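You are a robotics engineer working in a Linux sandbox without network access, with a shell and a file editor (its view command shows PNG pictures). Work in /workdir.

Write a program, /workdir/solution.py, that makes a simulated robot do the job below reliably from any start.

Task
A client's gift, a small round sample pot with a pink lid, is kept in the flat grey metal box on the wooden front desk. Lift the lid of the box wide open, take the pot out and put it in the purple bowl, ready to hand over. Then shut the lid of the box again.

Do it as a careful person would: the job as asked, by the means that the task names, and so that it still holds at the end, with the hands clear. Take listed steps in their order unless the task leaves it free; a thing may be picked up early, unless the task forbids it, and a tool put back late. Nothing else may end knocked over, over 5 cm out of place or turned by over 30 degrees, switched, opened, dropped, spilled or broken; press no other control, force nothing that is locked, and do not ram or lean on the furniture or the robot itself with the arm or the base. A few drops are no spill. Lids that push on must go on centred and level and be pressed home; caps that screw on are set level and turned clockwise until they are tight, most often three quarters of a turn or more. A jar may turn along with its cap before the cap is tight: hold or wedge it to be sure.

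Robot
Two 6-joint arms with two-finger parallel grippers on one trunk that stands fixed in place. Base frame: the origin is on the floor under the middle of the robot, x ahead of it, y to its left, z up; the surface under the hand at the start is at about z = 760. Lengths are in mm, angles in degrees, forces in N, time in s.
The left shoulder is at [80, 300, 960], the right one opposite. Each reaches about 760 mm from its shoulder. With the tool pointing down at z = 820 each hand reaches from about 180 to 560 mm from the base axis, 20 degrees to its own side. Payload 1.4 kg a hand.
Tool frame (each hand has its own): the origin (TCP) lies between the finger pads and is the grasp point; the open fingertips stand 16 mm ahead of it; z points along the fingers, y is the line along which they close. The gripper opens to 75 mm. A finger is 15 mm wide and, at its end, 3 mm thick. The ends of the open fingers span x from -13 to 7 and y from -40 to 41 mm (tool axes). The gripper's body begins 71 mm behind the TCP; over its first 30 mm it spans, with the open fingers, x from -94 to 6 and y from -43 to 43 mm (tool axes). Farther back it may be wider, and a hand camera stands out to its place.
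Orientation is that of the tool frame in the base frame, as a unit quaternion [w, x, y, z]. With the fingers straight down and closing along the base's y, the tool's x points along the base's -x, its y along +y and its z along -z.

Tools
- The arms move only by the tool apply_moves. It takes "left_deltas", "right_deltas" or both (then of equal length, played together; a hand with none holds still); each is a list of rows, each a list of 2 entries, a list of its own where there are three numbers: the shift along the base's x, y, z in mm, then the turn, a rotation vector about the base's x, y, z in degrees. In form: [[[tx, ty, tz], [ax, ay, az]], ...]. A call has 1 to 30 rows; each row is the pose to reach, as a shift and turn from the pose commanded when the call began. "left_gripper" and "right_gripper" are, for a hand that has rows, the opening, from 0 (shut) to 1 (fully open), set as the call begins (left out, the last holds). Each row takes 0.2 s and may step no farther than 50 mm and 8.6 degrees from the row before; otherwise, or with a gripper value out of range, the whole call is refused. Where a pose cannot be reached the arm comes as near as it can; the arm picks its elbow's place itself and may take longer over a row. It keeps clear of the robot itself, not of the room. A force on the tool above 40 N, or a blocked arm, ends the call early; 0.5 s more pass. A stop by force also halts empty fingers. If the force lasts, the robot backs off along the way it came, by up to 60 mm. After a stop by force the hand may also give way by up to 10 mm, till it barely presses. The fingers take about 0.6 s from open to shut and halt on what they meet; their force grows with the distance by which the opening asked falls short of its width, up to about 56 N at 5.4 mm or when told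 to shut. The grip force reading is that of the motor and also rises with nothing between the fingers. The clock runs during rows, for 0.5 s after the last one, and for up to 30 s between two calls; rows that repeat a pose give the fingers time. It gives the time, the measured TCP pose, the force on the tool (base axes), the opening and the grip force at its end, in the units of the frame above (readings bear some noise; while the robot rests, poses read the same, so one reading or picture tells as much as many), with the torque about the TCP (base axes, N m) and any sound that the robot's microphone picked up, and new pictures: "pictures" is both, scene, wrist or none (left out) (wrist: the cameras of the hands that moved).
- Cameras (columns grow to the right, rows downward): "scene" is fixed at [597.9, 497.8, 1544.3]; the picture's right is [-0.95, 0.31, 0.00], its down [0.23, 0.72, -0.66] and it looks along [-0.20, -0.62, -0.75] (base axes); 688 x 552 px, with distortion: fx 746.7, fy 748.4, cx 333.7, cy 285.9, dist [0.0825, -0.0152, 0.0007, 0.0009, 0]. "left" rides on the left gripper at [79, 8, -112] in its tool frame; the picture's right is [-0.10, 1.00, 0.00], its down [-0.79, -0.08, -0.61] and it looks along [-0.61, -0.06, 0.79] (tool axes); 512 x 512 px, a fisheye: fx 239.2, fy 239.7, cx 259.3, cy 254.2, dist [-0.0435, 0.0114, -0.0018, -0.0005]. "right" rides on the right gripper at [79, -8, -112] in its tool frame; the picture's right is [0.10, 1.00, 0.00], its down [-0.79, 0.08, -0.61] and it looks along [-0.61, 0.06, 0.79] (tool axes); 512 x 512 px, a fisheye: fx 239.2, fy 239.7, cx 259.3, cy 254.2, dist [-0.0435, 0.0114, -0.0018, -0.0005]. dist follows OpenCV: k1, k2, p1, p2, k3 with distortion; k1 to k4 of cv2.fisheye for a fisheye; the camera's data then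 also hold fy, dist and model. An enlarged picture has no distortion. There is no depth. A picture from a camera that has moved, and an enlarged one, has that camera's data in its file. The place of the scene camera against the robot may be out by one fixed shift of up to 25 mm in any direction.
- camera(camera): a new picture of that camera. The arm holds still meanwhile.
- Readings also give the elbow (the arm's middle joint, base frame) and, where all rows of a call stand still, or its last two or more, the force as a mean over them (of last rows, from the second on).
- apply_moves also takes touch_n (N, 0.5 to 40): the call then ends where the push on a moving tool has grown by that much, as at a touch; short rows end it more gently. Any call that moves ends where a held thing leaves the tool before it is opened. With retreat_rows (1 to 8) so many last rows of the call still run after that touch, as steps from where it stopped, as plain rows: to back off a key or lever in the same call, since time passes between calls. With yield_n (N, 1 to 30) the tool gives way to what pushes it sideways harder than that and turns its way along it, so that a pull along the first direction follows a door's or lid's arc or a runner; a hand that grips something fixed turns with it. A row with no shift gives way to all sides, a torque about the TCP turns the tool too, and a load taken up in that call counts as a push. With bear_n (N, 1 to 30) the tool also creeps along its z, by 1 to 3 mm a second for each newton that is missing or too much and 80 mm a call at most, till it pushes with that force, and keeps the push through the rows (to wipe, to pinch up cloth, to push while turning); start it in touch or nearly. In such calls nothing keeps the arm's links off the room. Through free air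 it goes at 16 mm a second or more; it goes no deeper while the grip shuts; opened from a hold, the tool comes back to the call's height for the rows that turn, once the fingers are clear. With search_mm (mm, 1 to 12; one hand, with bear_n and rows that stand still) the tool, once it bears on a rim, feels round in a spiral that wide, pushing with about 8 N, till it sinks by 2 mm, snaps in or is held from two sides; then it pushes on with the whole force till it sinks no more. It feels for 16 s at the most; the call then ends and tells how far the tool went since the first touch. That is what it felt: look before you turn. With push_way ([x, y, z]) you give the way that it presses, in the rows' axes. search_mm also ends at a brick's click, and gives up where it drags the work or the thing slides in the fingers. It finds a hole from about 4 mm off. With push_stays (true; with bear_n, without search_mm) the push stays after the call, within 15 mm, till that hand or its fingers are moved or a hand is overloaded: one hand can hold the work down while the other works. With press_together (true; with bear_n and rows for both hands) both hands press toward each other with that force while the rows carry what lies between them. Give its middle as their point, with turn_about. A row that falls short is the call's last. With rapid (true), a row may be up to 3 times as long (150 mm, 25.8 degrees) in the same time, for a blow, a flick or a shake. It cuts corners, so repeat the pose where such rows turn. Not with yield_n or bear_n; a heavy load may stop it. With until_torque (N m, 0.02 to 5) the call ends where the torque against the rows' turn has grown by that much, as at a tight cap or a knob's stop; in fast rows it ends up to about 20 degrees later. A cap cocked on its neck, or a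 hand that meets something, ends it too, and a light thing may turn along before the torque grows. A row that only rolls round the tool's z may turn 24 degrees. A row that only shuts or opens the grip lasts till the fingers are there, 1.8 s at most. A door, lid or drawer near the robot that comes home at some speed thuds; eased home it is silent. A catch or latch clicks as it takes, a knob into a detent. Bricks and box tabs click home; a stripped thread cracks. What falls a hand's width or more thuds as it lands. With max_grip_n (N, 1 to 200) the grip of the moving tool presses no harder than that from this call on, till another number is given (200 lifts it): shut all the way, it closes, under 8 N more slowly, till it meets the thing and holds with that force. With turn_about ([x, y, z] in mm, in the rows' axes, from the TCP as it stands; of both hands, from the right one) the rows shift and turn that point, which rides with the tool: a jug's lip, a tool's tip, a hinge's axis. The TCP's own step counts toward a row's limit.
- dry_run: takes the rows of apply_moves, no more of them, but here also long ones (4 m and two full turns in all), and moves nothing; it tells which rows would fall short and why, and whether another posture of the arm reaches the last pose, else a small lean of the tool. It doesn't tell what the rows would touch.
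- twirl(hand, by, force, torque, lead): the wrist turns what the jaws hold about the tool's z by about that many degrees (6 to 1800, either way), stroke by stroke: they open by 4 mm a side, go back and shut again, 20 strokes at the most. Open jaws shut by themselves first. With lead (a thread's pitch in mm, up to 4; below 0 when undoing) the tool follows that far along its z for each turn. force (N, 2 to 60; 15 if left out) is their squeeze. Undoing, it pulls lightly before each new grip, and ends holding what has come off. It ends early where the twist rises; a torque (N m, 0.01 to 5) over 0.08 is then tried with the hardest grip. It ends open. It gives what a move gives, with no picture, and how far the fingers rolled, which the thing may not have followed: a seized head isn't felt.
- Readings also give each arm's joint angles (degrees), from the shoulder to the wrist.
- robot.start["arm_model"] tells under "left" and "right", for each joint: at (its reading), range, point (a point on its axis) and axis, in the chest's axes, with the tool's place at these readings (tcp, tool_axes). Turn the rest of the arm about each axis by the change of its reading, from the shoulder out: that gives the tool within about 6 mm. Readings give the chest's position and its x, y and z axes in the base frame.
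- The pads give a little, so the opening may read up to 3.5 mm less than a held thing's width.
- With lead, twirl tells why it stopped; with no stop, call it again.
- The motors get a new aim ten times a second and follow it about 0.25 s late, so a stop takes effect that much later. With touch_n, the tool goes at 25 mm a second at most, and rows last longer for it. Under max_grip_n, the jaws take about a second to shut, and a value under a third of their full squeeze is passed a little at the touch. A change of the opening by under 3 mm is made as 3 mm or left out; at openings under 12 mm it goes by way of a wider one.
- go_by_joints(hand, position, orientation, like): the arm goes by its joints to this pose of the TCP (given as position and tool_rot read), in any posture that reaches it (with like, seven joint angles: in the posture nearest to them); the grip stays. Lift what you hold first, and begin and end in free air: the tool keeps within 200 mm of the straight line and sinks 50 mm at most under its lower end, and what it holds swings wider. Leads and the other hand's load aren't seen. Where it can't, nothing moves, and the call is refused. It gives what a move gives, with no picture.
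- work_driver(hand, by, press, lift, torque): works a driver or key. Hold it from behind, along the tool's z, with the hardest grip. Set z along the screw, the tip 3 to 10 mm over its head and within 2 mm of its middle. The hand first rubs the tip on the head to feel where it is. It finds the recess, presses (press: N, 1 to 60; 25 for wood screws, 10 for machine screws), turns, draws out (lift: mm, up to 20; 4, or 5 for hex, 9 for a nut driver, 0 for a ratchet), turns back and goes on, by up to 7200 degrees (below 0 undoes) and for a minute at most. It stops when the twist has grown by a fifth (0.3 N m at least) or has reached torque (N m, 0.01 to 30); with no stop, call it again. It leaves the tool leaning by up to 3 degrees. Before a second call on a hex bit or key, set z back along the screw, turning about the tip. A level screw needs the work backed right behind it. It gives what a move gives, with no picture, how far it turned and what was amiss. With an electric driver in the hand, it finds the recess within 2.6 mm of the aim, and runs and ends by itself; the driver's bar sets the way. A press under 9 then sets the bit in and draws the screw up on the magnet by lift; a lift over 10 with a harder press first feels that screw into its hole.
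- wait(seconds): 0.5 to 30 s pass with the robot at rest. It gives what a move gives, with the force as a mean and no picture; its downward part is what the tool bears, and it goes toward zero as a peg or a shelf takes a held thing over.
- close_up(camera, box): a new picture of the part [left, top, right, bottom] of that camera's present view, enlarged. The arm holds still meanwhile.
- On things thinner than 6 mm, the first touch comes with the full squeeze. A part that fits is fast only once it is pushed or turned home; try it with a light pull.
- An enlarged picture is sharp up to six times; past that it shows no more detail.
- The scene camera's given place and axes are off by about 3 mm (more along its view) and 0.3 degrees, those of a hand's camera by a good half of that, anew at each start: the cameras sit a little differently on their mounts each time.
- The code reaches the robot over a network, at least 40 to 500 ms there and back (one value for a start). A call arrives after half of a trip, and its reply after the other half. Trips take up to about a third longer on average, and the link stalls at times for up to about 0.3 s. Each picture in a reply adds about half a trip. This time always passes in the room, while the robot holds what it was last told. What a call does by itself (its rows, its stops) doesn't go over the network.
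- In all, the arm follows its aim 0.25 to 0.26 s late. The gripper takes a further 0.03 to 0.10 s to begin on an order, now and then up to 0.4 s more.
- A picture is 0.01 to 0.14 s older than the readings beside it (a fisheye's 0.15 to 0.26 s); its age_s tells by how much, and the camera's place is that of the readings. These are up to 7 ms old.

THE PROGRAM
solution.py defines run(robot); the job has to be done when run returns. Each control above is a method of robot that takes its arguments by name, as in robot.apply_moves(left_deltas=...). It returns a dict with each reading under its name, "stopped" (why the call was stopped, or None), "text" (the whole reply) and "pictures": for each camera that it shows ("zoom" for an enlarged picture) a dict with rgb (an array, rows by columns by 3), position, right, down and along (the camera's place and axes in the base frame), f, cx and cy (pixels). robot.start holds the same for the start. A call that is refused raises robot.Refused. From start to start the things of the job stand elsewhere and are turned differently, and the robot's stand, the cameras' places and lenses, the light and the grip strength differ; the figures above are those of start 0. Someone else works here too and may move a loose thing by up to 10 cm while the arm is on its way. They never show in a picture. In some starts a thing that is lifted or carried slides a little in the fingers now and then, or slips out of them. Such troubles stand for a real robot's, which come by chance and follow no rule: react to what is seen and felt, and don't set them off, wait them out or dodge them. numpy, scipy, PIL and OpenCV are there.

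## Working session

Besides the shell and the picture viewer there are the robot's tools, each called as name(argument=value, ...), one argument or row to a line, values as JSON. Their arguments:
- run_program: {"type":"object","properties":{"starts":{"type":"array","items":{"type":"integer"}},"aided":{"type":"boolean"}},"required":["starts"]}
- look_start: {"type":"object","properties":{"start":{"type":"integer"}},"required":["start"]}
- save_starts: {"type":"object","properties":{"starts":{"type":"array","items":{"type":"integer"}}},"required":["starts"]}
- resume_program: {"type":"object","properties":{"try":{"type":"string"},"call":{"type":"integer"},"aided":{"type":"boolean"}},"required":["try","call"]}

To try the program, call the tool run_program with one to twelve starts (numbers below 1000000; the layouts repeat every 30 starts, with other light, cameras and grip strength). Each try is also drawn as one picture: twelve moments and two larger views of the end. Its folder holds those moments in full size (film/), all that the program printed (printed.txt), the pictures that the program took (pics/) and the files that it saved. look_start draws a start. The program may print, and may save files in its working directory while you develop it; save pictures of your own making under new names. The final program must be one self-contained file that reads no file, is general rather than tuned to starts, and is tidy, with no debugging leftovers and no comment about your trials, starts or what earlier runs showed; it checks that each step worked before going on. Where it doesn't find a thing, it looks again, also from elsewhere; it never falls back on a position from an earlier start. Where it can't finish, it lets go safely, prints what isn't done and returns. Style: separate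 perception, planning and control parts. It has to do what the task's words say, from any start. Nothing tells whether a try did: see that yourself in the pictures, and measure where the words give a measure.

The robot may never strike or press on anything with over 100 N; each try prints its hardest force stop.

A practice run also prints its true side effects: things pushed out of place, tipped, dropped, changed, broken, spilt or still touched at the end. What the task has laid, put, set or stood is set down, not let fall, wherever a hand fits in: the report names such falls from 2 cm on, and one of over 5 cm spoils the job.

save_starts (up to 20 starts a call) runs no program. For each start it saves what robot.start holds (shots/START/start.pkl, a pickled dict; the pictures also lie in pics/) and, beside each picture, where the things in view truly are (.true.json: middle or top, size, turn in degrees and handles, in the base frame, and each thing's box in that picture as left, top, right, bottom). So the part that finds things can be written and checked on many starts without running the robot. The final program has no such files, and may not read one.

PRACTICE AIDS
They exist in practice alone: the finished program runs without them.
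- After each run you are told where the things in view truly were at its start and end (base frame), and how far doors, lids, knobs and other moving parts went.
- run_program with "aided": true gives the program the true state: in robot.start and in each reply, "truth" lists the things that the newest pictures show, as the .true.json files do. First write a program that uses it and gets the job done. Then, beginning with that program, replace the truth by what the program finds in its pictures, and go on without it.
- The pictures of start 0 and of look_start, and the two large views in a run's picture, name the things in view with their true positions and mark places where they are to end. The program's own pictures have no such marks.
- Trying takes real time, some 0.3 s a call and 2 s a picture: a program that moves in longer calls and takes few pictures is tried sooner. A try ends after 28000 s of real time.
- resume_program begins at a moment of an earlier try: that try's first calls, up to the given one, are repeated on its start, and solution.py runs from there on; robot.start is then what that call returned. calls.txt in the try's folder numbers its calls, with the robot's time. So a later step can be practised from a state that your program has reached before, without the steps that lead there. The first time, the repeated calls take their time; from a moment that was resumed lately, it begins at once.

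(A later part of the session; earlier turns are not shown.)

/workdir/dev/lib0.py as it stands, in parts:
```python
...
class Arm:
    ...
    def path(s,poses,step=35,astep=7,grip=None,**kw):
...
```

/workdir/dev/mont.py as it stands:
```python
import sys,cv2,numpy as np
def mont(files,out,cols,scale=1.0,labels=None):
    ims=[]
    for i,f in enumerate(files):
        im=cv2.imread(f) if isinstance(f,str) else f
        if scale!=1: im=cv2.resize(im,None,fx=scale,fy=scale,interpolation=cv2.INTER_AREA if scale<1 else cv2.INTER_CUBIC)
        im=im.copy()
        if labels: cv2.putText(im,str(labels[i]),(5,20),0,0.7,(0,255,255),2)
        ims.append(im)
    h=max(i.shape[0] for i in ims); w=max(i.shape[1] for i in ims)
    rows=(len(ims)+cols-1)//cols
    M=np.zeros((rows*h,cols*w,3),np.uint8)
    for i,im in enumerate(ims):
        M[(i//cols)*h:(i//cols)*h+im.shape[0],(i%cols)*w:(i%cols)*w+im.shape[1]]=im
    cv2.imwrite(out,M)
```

View /workdir/dev/m1.png

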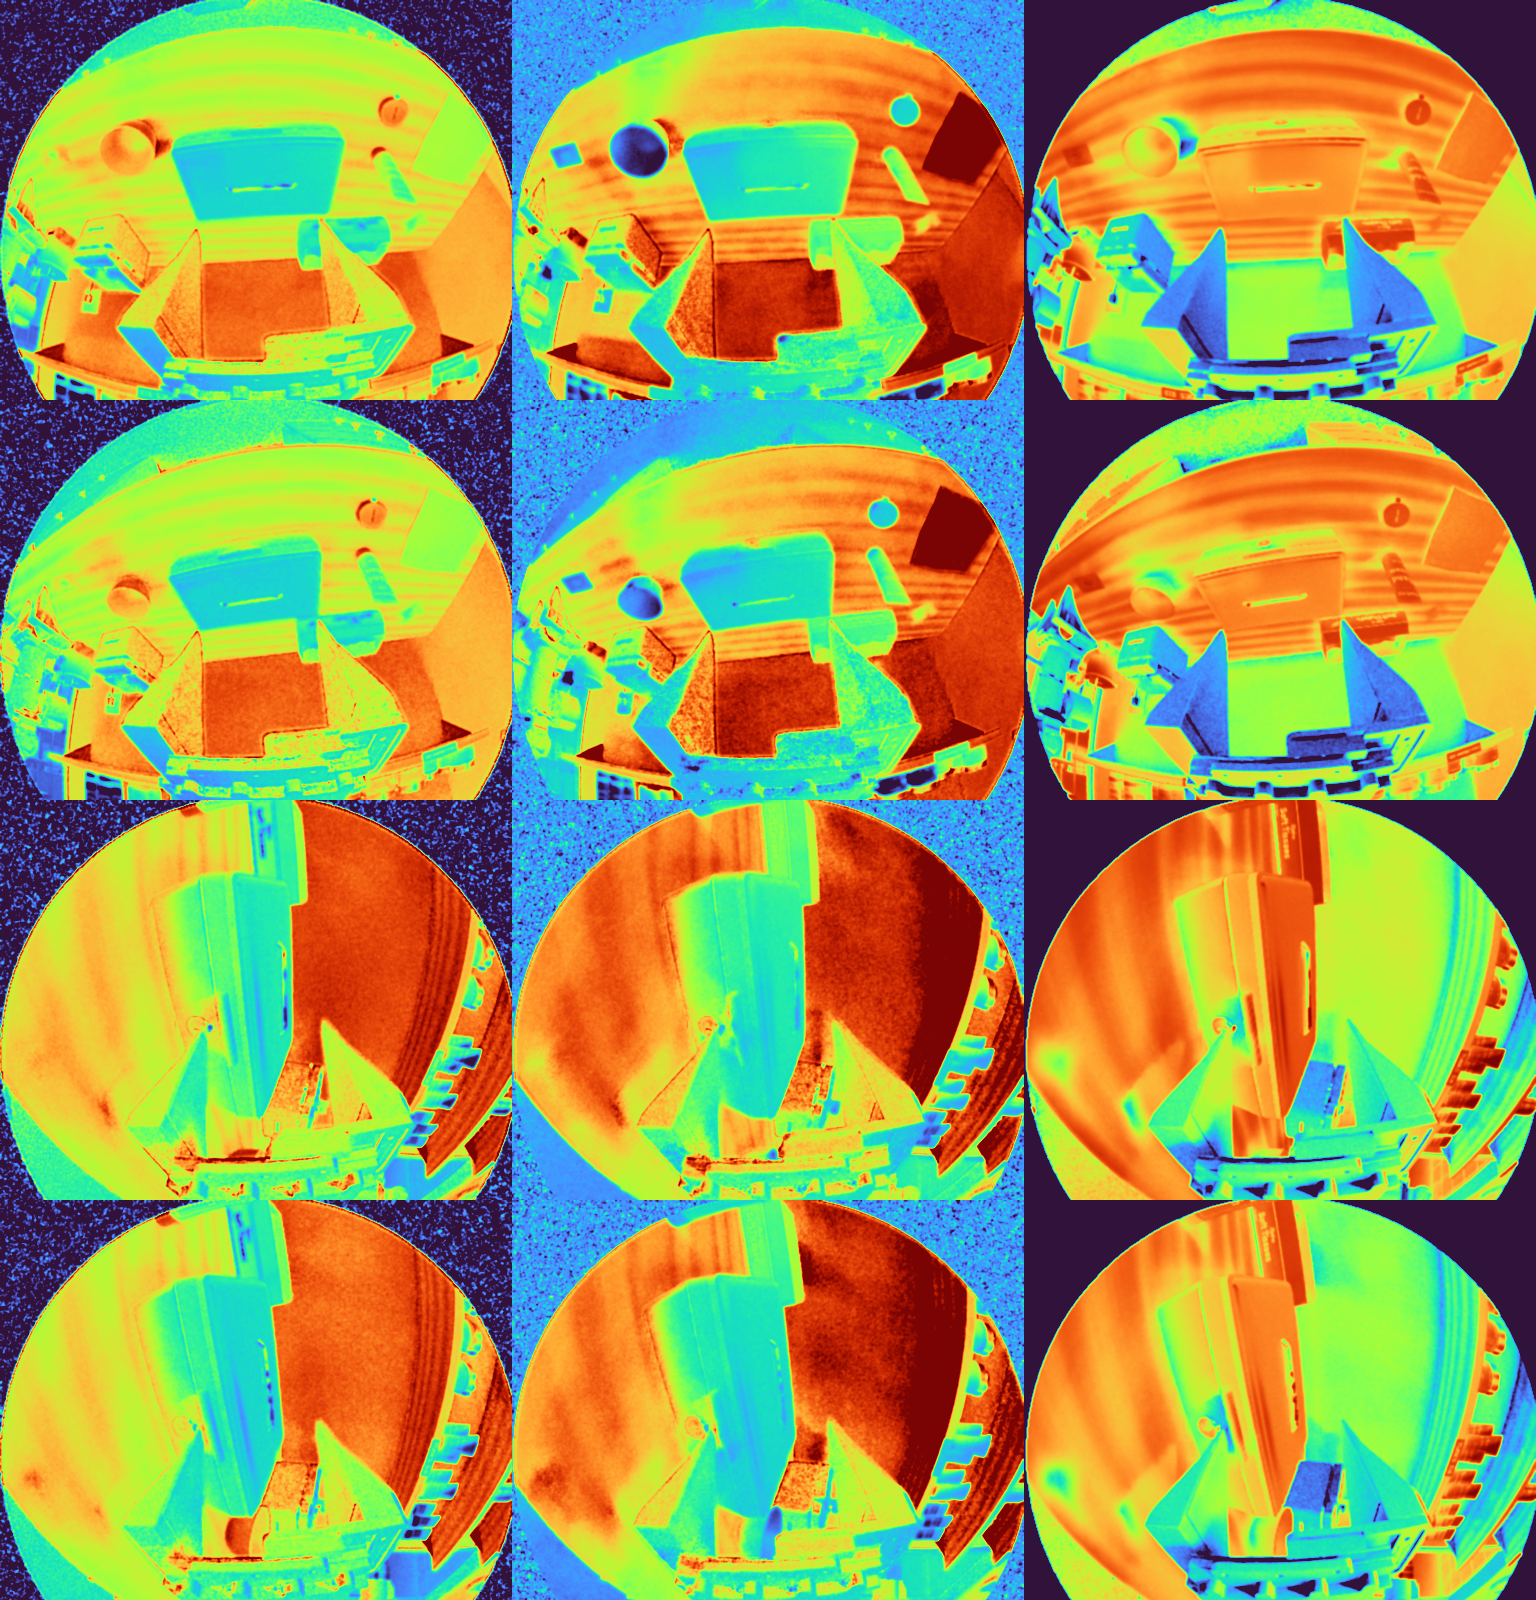

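```bash
cd /workdir; mkdir -p src; cat > src/10_geometry.py <<'E'
# ----------------------------------------------------------------------------
# Geometry
# ----------------------------------------------------------------------------

def unit(v):
    v = np.asarray(v, float)
    return v / np.maximum(np.linalg.norm(v, axis=-1, keepdims=True), 1e-12)


def turn(rotvec):
    """Rotation matrix of a rotation vector in degrees."""
    return Rotation.from_rotvec(rotvec, degrees=True).as_matrix()


def rotvec_of(R):
    return Rotation.from_matrix(R).as_rotvec(degrees=True)


class Pose:
    """A rigid placement; `a * b` chains two, `a(points)` maps points."""

    def __init__(self, p=(0, 0, 0), R=None):
        self.p = np.array(p, float)
        self.R = np.eye(3) if R is None else np.array(R, float)

    def __call__(self, points):
        return np.asarray(points, float) @ self.R.T + self.p

    def __mul__(self, other):
        return Pose(self(other.p), self.R @ other.R)

    def inverse(self):
        return Pose(-self.R.T @ self.p, self.R.T)

    def shifted(self, shift):
        return Pose(self.p + shift, self.R)

    def moved(self, step):
        """Shifted by step[:3] and turned about its own origin by step[3:]."""
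        return Pose(self.p + step[:3], turn(step[3:]) @ self.R)

    def step_to(self, other):
        return np.r_[other.p - self.p, rotvec_of(other.R @ self.R.T)]


def tool_axes(pitch, yaw=0.0, roll=0.0):
    """Fingers down, then swung forward by pitch, headed by yaw and rolled about themselves."""
    return turn([0, 0, yaw]) @ turn([0, -pitch, 0]) @ np.diag([-1.0, 1.0, -1.0]) @ turn([0, 0, roll])


def tool_pose(point, axes, tool_point=(0, 0, 0)):
    """The pose of the tool that puts `tool_point` (tool frame) at `point`."""
    return Pose(np.asarray(point, float) - axes @ np.asarray(tool_point, float), axes)


def circle(centre, u, v, radius, count):
    a = np.linspace(0, 2 * np.pi, count, endpoint=False)[:, None]
    return np.asarray(centre, float) + radius * (np.cos(a) * np.asarray(u) + np.sin(a) * np.asarray(v))


def resample(line, spacing):
    """Evenly spaced points and tangents along a polyline."""
    line = np.asarray(line, float)
    reach = np.r_[0, np.cumsum(np.linalg.norm(np.diff(line, axis=0), axis=1))]
    count = max(1, int(round(reach[-1] / spacing)))
    at = (np.arange(count) + 0.5) * reach[-1] / count
    piece = np.clip(np.searchsorted(reach, at) - 1, 0, len(line) - 2)
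    tangents = unit(line[piece + 1] - line[piece])
    return line[piece] + tangents * (at - reach[piece])[:, None], tangents


E
cat > src/20_view.py <<'E'
# ----------------------------------------------------------------------------
# Perception: pictures
# ----------------------------------------------------------------------------

def sample(image, uv):
    """Bilinear look-up of an image at an array of pixel positions."""
    flat = np.asarray(uv, np.float32).reshape(-1, 2)
    width = 1024
    padded = np.zeros((-(-len(flat) // width) * width, 2), np.float32)
    padded[:len(flat)] = flat
    values = cv2.remap(image, padded.reshape(-1, width, 2), None, cv2.INTER_LINEAR,
                       borderMode=cv2.BORDER_REPLICATE)
    return values.reshape((-1,) + image.shape[2:])[:len(flat)].reshape(np.shape(uv)[:-1] + image.shape[2:])


class View:
    """One picture of a hand camera, with its lens and its place on the tool."""

    def __init__(self, picture, tool, gap):
        self.rgb = np.asarray(picture["rgb"])
        self.focal = np.array([picture["f"], picture.get("fy", picture["f"])], float)
        self.centre = np.array([picture["cx"], picture["cy"]], float)
        self.fisheye = np.array(picture["dist"], float) if picture.get("model") == "fisheye" else None
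        axes = np.array([picture["right"], picture["down"], picture["along"]], float).T
        self.mount = tool.inverse() * Pose(picture["position"], Rotation.from_matrix(axes).as_matrix())
        self.gap = gap
        log = np.log(cv2.GaussianBlur(self.rgb.astype(np.float32), (0, 0), 0.6) + 6.0)
        self.light = log.mean(axis=2)
        self.red = cv2.GaussianBlur(log[..., 0] - log[..., 1], (0, 0), 0.6)
        self.yellow = cv2.GaussianBlur(log[..., 1] - log[..., 2], (0, 0), 0.6)
        self.colour = cv2.merge([self.light, 2.0 * self.red, 1.5 * self.yellow])
        self.free = self._free_mask()

    def _bend(self, angle):
        k, s = self.fisheye, angle * angle
        return angle * (1 + s * (k[0] + s * (k[1] + s * (k[2] + s * k[3]))))

    def project(self, points):
        """Pixels of points given in the camera's frame."""
        points = np.asarray(points, float)
        if self.fisheye is None:
            return points[..., :2] / np.maximum(points[..., 2:], 1e-3) * self.focal + self.centre
        off = np.maximum(np.linalg.norm(points[..., :2], axis=-1, keepdims=True), 1e-9)
        angle = np.minimum(np.arctan2(off, points[..., 2:]), 1.5)
        return points[..., :2] / off * self._bend(angle) * self.focal + self.centre

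    def rays(self, uv):
        """Unit rays, in the camera's frame, through pixels."""
        flat = (np.asarray(uv, float) - self.centre) / self.focal
        if self.fisheye is None:
            return unit(np.concatenate([flat, np.ones_like(flat[..., :1])], axis=-1))
        table = np.linspace(0, 1.6, 400)
        angle = np.interp(np.linalg.norm(flat, axis=-1, keepdims=True), self._bend(table), table)
        return np.concatenate([unit(flat) * np.sin(angle), np.cos(angle)], axis=-1)

    def on_level(self, camera, uv, height):
        """Where the rays through pixels meet a level plane; NaN where they run off."""
        rays = self.rays(uv) @ camera.R.T
        falls = np.where(rays[..., 2:] < -0.1, rays[..., 2:], np.nan)
        return camera.p + rays * (height - camera.p[2]) / falls

    def solid_mask(self, corners):
        """Pixels covered by the convex hull of points given in the camera's frame."""
        share = np.linspace(0, 1, 8)[:, None, None, None]
        dense = (corners[:, None] * share + corners[None] * (1 - share)).reshape(-1, 3)
        mask = np.zeros(self.light.shape, np.uint8)
        cv2.fillConvexPoly(mask, cv2.convexHull(np.round(self.project(dense)).astype(np.int32)), 1)
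        return mask > 0

    def _free_mask(self):
        """Pixels that show the room rather than the gripper or the rim of the lens."""
        height, width = self.light.shape
        free = np.zeros((height, width), np.uint8)
        free[3:-3, 3:-3] = 1
        if self.fisheye is not None:
            rows, columns = np.mgrid[:height, :width]
            free[np.hypot(columns - self.centre[0], rows - self.centre[1]) > 0.48 * width] = 0
        to_camera = self.mount.inverse()
        for side in (-1, 1):
            for part in FINGER_PARTS:
                free[self.solid_mask(to_camera((part + [0, self.gap / 2, 0]) * [1, side, 1]))] = 0
        free[self.solid_mask(to_camera(GRIPPER_BODY))] = 0
        return cv2.erode(free, np.ones((5, 5), np.uint8)).astype(np.float32)

    def shows(self, uv):
        return sample(self.free, uv) > 0.5


E
cat > src/00_head.py <<'E'
"""Open the cash box, put the sample pot from it into the purple bowl, and shut the box.

Lengths are in mm, angles in degrees, forces in N.
"""
import cv2
import numpy as np
from scipy.optimize import least_squares
from scipy.spatial import ConvexHull
from scipy.spatial.transform import Rotation

# The gripper, in the tool frame; a finger is given from its gripping face outward.
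FINGER_PARTS = (
    np.array([[3, 0, 16], [3, 3, 16], [-6, 0, 16], [-6, 3, 16],
              [5, 0, -12], [5, 11, -12], [-24, 0, -12], [-24, 11, -12]], float),
    np.array([[5, 0, -12], [5, 11, -12], [-24, 0, -12], [-24, 11, -12],
              [7, 24, -42], [7, 0, -62], [7, 26, -62], [-80, 0, -62], [-80, 26, -62]], float),
)
GRIPPER_BODY = np.array([[x, y, z] for x in (-94, 8) for y in (-48, 48) for z in (-60, -100)], float)


E
cat > src/30_box.py <<'E'
# ----------------------------------------------------------------------------
# Perception: the box
# ----------------------------------------------------------------------------
# Box frame: origin on the desk under the middle, x from the lock toward the hinge, z up.

BOX_DEPTH, BOX_WIDTH, BOX_CORNER = 83.0, 125.0, 7.0      # half sizes at the seam; corner radius
SEAM_Z = 53.5
HINGE = np.array([84.5, 0.0, 54.0])
LOCK, LOCK_RADIUS = np.array([-86.5, 0.0, 33.0]), 10.5
BODY_RINGS = ((0.5, 5.6), (SEAM_Z, 0.0))                   # height, inset
LID_RINGS = ((SEAM_Z, 0.0), (70.3, 1.8), (76.4, 2.2), (80.0, 7.0), (82.0, 13.0))
HANDLE = np.array([[0, -54, 83.5], [0, -46, 88.5], [0, 46, 88.5], [0, 54, 83.5]], float)
STEP, DARK_LINE, OUTLINE = range(3)                        # how an edge shows


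def ring(height, inset):
    """A closed, rounded rectangle round the box, anticlockwise from above."""
    points = []
    for quarter, (sx, sy) in enumerate(((1, 1), (-1, 1), (-1, -1), (1, -1))):
        a = (quarter + np.linspace(0, 1, 4)) * np.pi / 2
        points.append(np.c_[sx * (BOX_DEPTH - inset - BOX_CORNER) + BOX_CORNER * np.cos(a),
                            sy * (BOX_WIDTH - inset - BOX_CORNER) + BOX_CORNER * np.sin(a),
                            np.full(4, height)])
    points = np.vstack(points)
    return np.vstack([points, points[:1]])


def lid_pose(angle):
    """Takes points of the shut lid to where they are when it is open by `angle`."""
    R = turn([0, angle, 0])
    return Pose(HINGE - R @ HINGE, R)


def outline(corners, eye, spacing):
    """Points and tangents along the outline of a convex solid as seen from `eye`."""
    along = unit(unit(corners - eye).mean(axis=0))
    across = unit(np.cross(along, [0.1, 1.0, 0.2]))
    seen = (corners - eye) @ np.array([across, np.cross(along, across), along]).T
    order = ConvexHull(seen[:, :2] / np.maximum(seen[:, 2:], 1.0)).vertices
    return resample(corners[np.r_[order, order[0]]], spacing)


def hidden_by(corners, eye, points):
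    """Which points lie behind the convex solid with these corners."""
    planes = ConvexHull(corners).equations
    start = planes[:, :3] @ eye + planes[:, 3] + 1.0
    rate = (points - eye) @ planes[:, :3].T
    crossing = -start / np.where(np.abs(rate) < 1e-9, 1e-9, rate)
    enter = np.where(rate < 0, crossing, 0).max(axis=1)
    leave = np.where(rate >= 0, crossing, 1).min(axis=1)
    return enter < np.minimum(leave, 0.98)


class Edges:
    """The edges of the box that show from one place: points, tangents and kinds."""

    def __init__(self, eye, angle=None, spacing=5.0):
        self.parts = []
        body = np.vstack([ring(*r) for r in BODY_RINGS])
        lid = np.vstack([ring(*r) for r in LID_RINGS])
        self._add_lock(eye)
        if angle is None:
            self._add(*outline(np.vstack([body, lid]), eye, spacing), OUTLINE)
            self._add(*self._facing(ring(SEAM_Z, 0.0), eye, spacing / 2), DARK_LINE)
            self._add(*self._facing(ring(*LID_RINGS[2]), eye, spacing), STEP)
            if eye[2] > 100:
                self._add(*resample(HANDLE, spacing), DARK_LINE)
        self.points, self.tangents, self.kinds, self.on_lid = (np.concatenate(x) for x in zip(*self.parts))

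    def _add(self, points, tangents, kind, on_lid=False):
        self.parts.append((points, tangents, np.full(len(points), kind), np.full(len(points), on_lid)))

    @staticmethod
    def _facing(line, eye, spacing):
        points, tangents = resample(line, spacing)
        facing = np.sum(np.cross(tangents, [0, 0, 1]) * unit(eye - points), axis=1) > 0.2
        return points[facing], tangents[facing]

    def _add_lock(self, eye):
        if unit(eye - LOCK)[0] < -0.35:
            rim = circle(LOCK, [0, 1, 0], [0, 0, 1], LOCK_RADIUS, 24)
            points, tangents = resample(np.vstack([rim, rim[:1]]), 2.5)
            lower = points[:, 2] < LOCK[2] + 3
            self._add(points[lower], tangents[lower], STEP)
            self._add(*resample([LOCK - [0.5, 0, 3.5], LOCK - [0.5, 0, -3.5]], 1.5), DARK_LINE)


def edge_response(view, uv, normals, kinds, scale):
    """How strongly the picture shows each kind of edge at uv, from 0 to 1."""
    colour = view.colour if scale <= 1 else view.blurred(scale)
    outer, inner = sample(colour, uv + scale * normals), sample(colour, uv - scale * normals)
    change = outer - inner
    step = np.linalg.norm(change, axis=-1)
    greyer = 0.5 * step + 0.7 * np.maximum(change[..., 1] + change[..., 2], -0.5 * step)
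    light = colour[..., 0].copy()
    sides = np.minimum(sample(light, uv + 1.7 * scale * normals), sample(light, uv - 1.7 * scale * normals))
    dark = 2.5 * scale * (sides - sample(light, uv))
    strength = np.maximum(np.where(kinds == DARK_LINE, dark, np.where(kinds == OUTLINE, greyer, step)), 0)
    return strength / (strength + 0.2)


def edge_pixels(view, edges, cameras):
    """Pixels and pixel normals of the edges for each of several camera poses."""
    p, R = np.array([c.p for c in cameras]), np.array([c.R for c in cameras])
    uv = view.project((edges.points - p[:, None]) @ R)
    along = unit(view.project((edges.points + edges.tangents - p[:, None]) @ R) - uv)
    return uv, np.stack([along[..., 1], -along[..., 0]], axis=-1)


def search_camera(view, guess, spread, angle=None):
    """Random search round a guess of the camera's pose for the best match of the box's edges.

    `spread` holds, in its columns, the steps by which the pose may well be off."""
    random = np.random.default_rng(0)
    edges = Edges(guess.p, angle, spacing=9.0)
    mean, root = np.zeros(spread.shape[1]), np.eye(spread.shape[1])
    for scale, count in ((5, 900), (4, 400), (3, 300), (3, 200), (2, 200), (2, 200), (1.4, 200)):
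        tries = mean + random.standard_normal((count, len(mean))) @ root.T
        tries[0] = mean
        uv, normals = edge_pixels(view, edges, [guess.moved(spread @ t) for t in tries])
        response = edge_response(view, uv, normals, edges.kinds, scale)
        score = np.where(view.shows(uv), response, 0.3).mean(axis=1) - 0.002 * (tries ** 2).sum(axis=1)
        best = tries[np.argsort(-score)[:20]]
        weights = unit(np.sqrt(np.linspace(1, 0.05, 20))) ** 2
        mean = weights @ best
        root = np.linalg.cholesky(0.85 * np.cov(best.T) + 0.15 * root @ root.T + 1e-4 * np.eye(len(mean)))
    return guess.moved(spread @ mean)


def refine_camera(view, camera, guess, spread, angle=None):
    """Pulls the edges of the box onto those of the picture; gives the pose and the share that match."""
    stiffness = np.linalg.inv(spread @ spread.T)
    for reach in (5.0, 4.0, 3.0, 2.0, 2.0):
        edges = Edges(camera.p, angle)
        nudged = [camera] + [camera.moved(0.1 * e) for e in np.eye(6)]
        uv, normals = edge_pixels(view, edges, nudged)
        slopes = np.sum((uv[1:] - uv[0]) * normals[0], axis=-1).T / 0.1
        offsets = np.arange(-reach, reach + 0.01, 0.25)
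        probes = uv[0] + offsets[:, None, None] * normals[0]
        response = edge_response(view, probes, normals[0], edges.kinds, 1)
        peak = np.argmax(response * np.exp(-0.3 * (offsets[:, None] / reach) ** 2), axis=0)
        strength, miss = response[peak, np.arange(len(peak))], offsets[peak]
        shown = view.shows(probes).all(axis=0)
        found = shown & (strength > 0.22) & (np.abs(miss) < reach)
        step = np.zeros(6)
        for _ in range(6):
            weights = found * strength / (1 + ((miss - slopes @ step) / (0.3 * reach)) ** 2)
            normal = slopes.T @ (weights[:, None] * slopes) / 2.0 + stiffness
            step = np.linalg.solve(normal, slopes.T @ (weights * miss) / 2.0 + stiffness @ camera.step_to(guess))
        camera = camera.moved(step)
    matched = found & (np.abs(miss - slopes @ step) < 1.2)
    view.debug = (edges, uv[0], normals[0], miss, found, shown)
    return camera, matched.sum() / max(shown.sum(), 40), np.linalg.inv(normal)


E
python3 - <<'E'
s=open('/workdir/src/20_view.py').read()
s=s.replace("""        self.free = self._free_mask()
""","""        self.free = self._free_mask()
        self._blurred = {}

    def blurred(self, scale):
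        if scale not in self._blurred:
            self._blurred[scale] = cv2.GaussianBlur(self.colour, (0, 0), 0.6 * scale)
        return self._blurred[scale]
""")
open('/workdir/src/20_view.py','w').write(s)
E
cat > dev/tr.py <<'E'
import sys,glob,pickle,time;sys.path.insert(0,'/workdir/dev')
from mont import mont
exec(''.join(open(f).read() for f in sorted(glob.glob('/workdir/src/[0-3]*.py'))))
np.set_printoptions(precision=1,suppress=True,linewidth=200)
def rd(o,h='left'):
    q=o[h+'_tool_rot'];return Pose(o[h+'_position'],Rotation.from_quat([*q[1:],q[0]]).as_matrix())
def draw(view,cam,angle=None,sc=2):
    im=cv2.resize(view.rgb[...,::-1],None,fx=sc,fy=sc,interpolation=cv2.INTER_CUBIC)
    e=Edges(cam.p,angle,4);uv=view.project(cam.inverse()(e.points));ok=view.shows(uv)
    for u,k,o in zip(uv,e.kinds,ok):
        if o: cv2.circle(im,tuple(int(v) for v in (u+.5)*sc),1,[(255,255,0),(0,0,255),(0,255,0)][k],-1)
    c,_=cv2.findContours(cv2.resize(view.free,None,fx=sc,fy=sc).astype(np.uint8),cv2.RETR_LIST,cv2.CHAIN_APPROX_NONE);cv2.drawContours(im,c,-1,(255,0,0),1)
    return im
def spread_for(cam,tool,t=6,r=3):
    piv=tool(np.array([-44,0,-200.]));S=np.zeros((6,9));S[:3,:3]=np.eye(3)*t
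    for i in range(3):
        S[3+i,3+i]=r;S[:3,3+i]=np.cross(np.eye(3)[i],cam.p-piv)*np.radians(r)
    return S[:,:6]
if __name__=='__main__':
    ims=[];data=[]
    for s in (1,2,8,10,14):
        L=pickle.load(open(f'/workdir/runs/006_start{s}/log.pkl','rb'))
        for i,o in enumerate(L):
            if 'left' not in o['pictures']:continue
            b=[t for t in o['truth'] if t['name']=='cash box lid']
            B=Pose(np.array(b[0]['pivot'])-HINGE)
            v=View(o['pictures']['left'],rd(o),o['left_finger_gap'])
            tool=B.inverse()*rd(o);g=tool*v.mount;S=spread_for(g,tool)
            t0=time.time();c=search_camera(v,g,S);c2,q,cov=refine_camera(v,c,g,S)
            print(s,i,'tool err',tool.step_to(c2*v.mount.inverse()),'refine',c.step_to(c2),'q %.2f t %.2f'%(q,time.time()-t0))
            data.append((s,i,o['left_joint angles'],rd(o).p,rd(o).R,(B*c2*v.mount.inverse()).p,(B*c2*v.mount.inverse()).R,q))
            if s in(1,10) and i in(1,4,5):ims.append(draw(v,c2)[40:800,200:840])
    mont(ims,'/workdir/dev/m1.png',3);pickle.dump(data,open('/workdir/dev/err.pkl','wb'))
E
python3 dev/tr.py
```

```text
1 1 tool err [3.  6.9 2.  0.4 0.2 2.4] refine [-6.6 -4.2  8.7 -1.   0.6  2.3] q 0.66 t 0.21
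1 2 tool err [ 1.5  0.7  8.8 -0.7  0.3  2.5] refine [ 1.9  0.7 -1.  -0.2  0.   0.1] q 0.76 t 0.18
1 3 tool err [ 0.6  1.1  3.7 -2.6 -0.2  2.2] refine [ 2.8  0.9  1.1 -0.2  0.6 -0.2] q 0.75 t 0.18
1 4 tool err [-0.5  0.3  9.9 -1.  -0.3  2. ] refine [ 0.5 -2.2  1.3  0.3  0.5  0.5] q 0.77 t 0.17
1 5 tool err [-4.1  4.2  6.  -1.2  0.2  2.3] refine [ 1.5 -0.8  2.2  0.8  0.8 -0.3] q 0.77 t 0.18
1 7 tool err [ 4.2  1.6 -0.1  0.3 -1.7  0.4] refine [-10.   -1.   -1.   -0.1  -0.8   0.4] q 0.62 t 0.17
1 8 tool err [-6.   1.5  9.9 -0.1 -1.5  3.3] refine [-1.5  1.5  0.6 -0.8 -0.5  0.3] q 0.76 t 0.19
2 1 tool err [ 3.1 -5.8  6.7 -1.6 -1.7  0.3] refine [-6.6 -0.2  7.  -0.2  0.3  0.2] q 0.67 t 0.17
2 2 tool err [-2.6 -7.3  9.5 -1.8 -2.   0.2] refine [ 0.6  0.2 -2.5 -0.1 -0.4  0. ] q 0.79 t 0.19
2 3 tool err [ -4.   -0.2 -16.8  -1.9  -1.1   1.6] refine [  1.4   0.3 -10.7   0.2  -1.7   0.1] q 0.70 t 0.19
2 4 tool err [-11.9  -1.1  11.   -1.4  -1.6   1.1] refine [-1.  -2.8  2.   0.3  0.4  0.6] q 0.79 t 0.20
2 5 tool err [-8.8 -0.8  9.5 -2.3 -1.9  1. ] refine [ 0.5 -1.1  0.5  0.1  0.2  0.1] q 0.83 t 0.19
2 7 tool err [ 2.1 -6.4  4.1 -1.3 -3.3 -0.2] refine [-12.2  -0.7  -0.3   0.1  -1.1  -0. ] q 0.62 t 0.17
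2 8 tool err [  6.6 -11.9   5.5  -3.2  -3.1   0.4] refine [-0.9 -0.4  7.1  0.5  0.7 -0.3] q 0.70 t 0.18
8 1 tool err [ 5.1  6.8 -1.4  1.4  1.1 -1.6] refine [ 0.3  2.9 -0.8  0.1 -0.  -1.1] q 0.65 t 0.18
8 2 tool err [ 4.3 -0.7  4.1  1.5  1.3 -1.6] refine [ 3.1 -0.1 -0.3 -0.1  0.3  0.2] q 0.77 t 0.20
8 3 tool err [5.1 2.3 2.  1.5 0.6 0.3] refine [ 3.1 -1.   0.2 -0.   0.6  0.2] q 0.77 t 0.22
8 4 tool err [ 1.  -0.3  6.   3.6  1.2 -0.1] refine [ 1.8 -0.8 -0.7  0.   0.1  0.2] q 0.84 t 0.19
8 5 tool err [ 5.3  1.5  2.2  3.   0.2 -0.5] refine [ 1.8 -0.6 -0.2  0.3  0.2 -0.2] q 0.78 t 0.20
8 7 tool err [ 4.3  3.  -1.8  1.2  0.4 -2.2] refine [-4.7 -2.7  5.5  0.4  0.7  0.2] q 0.58 t 0.17
8 8 tool err [10.1  7.3 -5.3  1.2 -2.3 -0.8] refine [-2.5 -0.3 -5.4  0.4 -0.8 -0.3] q 0.87 t 0.18
10 1 tool err [ 0.7 -1.1 11.5  0.3 -3.  -3.6] refine [-2.1 -0.7 -0.9  0.3 -0.4 -0.4] q 0.68 t 0.21
10 2 tool err [-7.1 -4.7 17.9  0.5 -2.9 -2.8] refine [-4.2  0.2  0.8  0.4 -0.4 -0.7] q 0.78 t 0.21
10 3 tool err [-1.9 -0.8 -4.5  1.1  0.1  0.7] refine [-1.3 -4.7 -1.   1.1 -0.4  0.9] q 0.64 t 0.21
10 4 tool err [-13.4  -5.1  23.6   1.9  -3.4   0.1] refine [-1.7 -6.4  3.3  1.1  0.5  1.5] q 0.85 t 0.21
10 5 tool err [-13.8  -4.2  21.    1.4  -3.3   0.1] refine [-0.1 -1.7  0.1  0.4 -0.1  0.2] q 0.82 t 0.21
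10 7 tool err [ 7.1 -3.7  6.5  0.7 -4.7 -4.7] refine [-10.7  -3.5   1.4   0.3  -0.7   0.5] q 0.60 t 0.18
10 8 tool err [ 7.7 -2.9  9.2 -0.3 -3.7 -2.2] refine [ 1.   2.7  1.  -0.2  0.2 -0.3] q 0.82 t 0.19
14 1 tool err [ 2.8  5.3  1.9  0.3  1.1 -0.2] refine [ 0.1  3.7 -1.8 -0.5 -0.2 -0.3] q 0.65 t 0.19
14 2 tool err [ 0.2  2.4  3.7  0.5  1.1 -0.2] refine [ 2.1  1.8 -1.2 -0.3  0.  -0.2] q 0.80 t 0.19
14 3 tool err [-19.3  -1.5  -3.9  -0.1  -2.9   0.4] refine [-1.5  1.1 -6.7 -0.1 -1.5 -0.2] q 0.76 t 0.18
14 4 tool err [-1.2 -2.3  9.3  1.7  0.9  0.1] refine [-0.1 -2.7  1.6  0.3  0.4  0.6] q 0.82 t 0.19
14 5 tool err [ 3.3 -0.6  3.8  0.9 -0.2 -0.2] refine [ 3.4  0.4 -0.6 -0.1  0.4 -0.4] q 0.81 t 0.19
14 7 tool err [ 3.6  1.4 -1.6  0.2 -0.1 -1.3] refine [-6.4 -0.9  6.6 -0.1  0.5  0.4] q 0.62 t 0.17
14 8 tool err [-6.8  3.7 12.5  0.4  0.1  0.8] refine [-2.2  0.4  2.9 -0.7 -0.2  0.6] q 0.90 t 0.18
```

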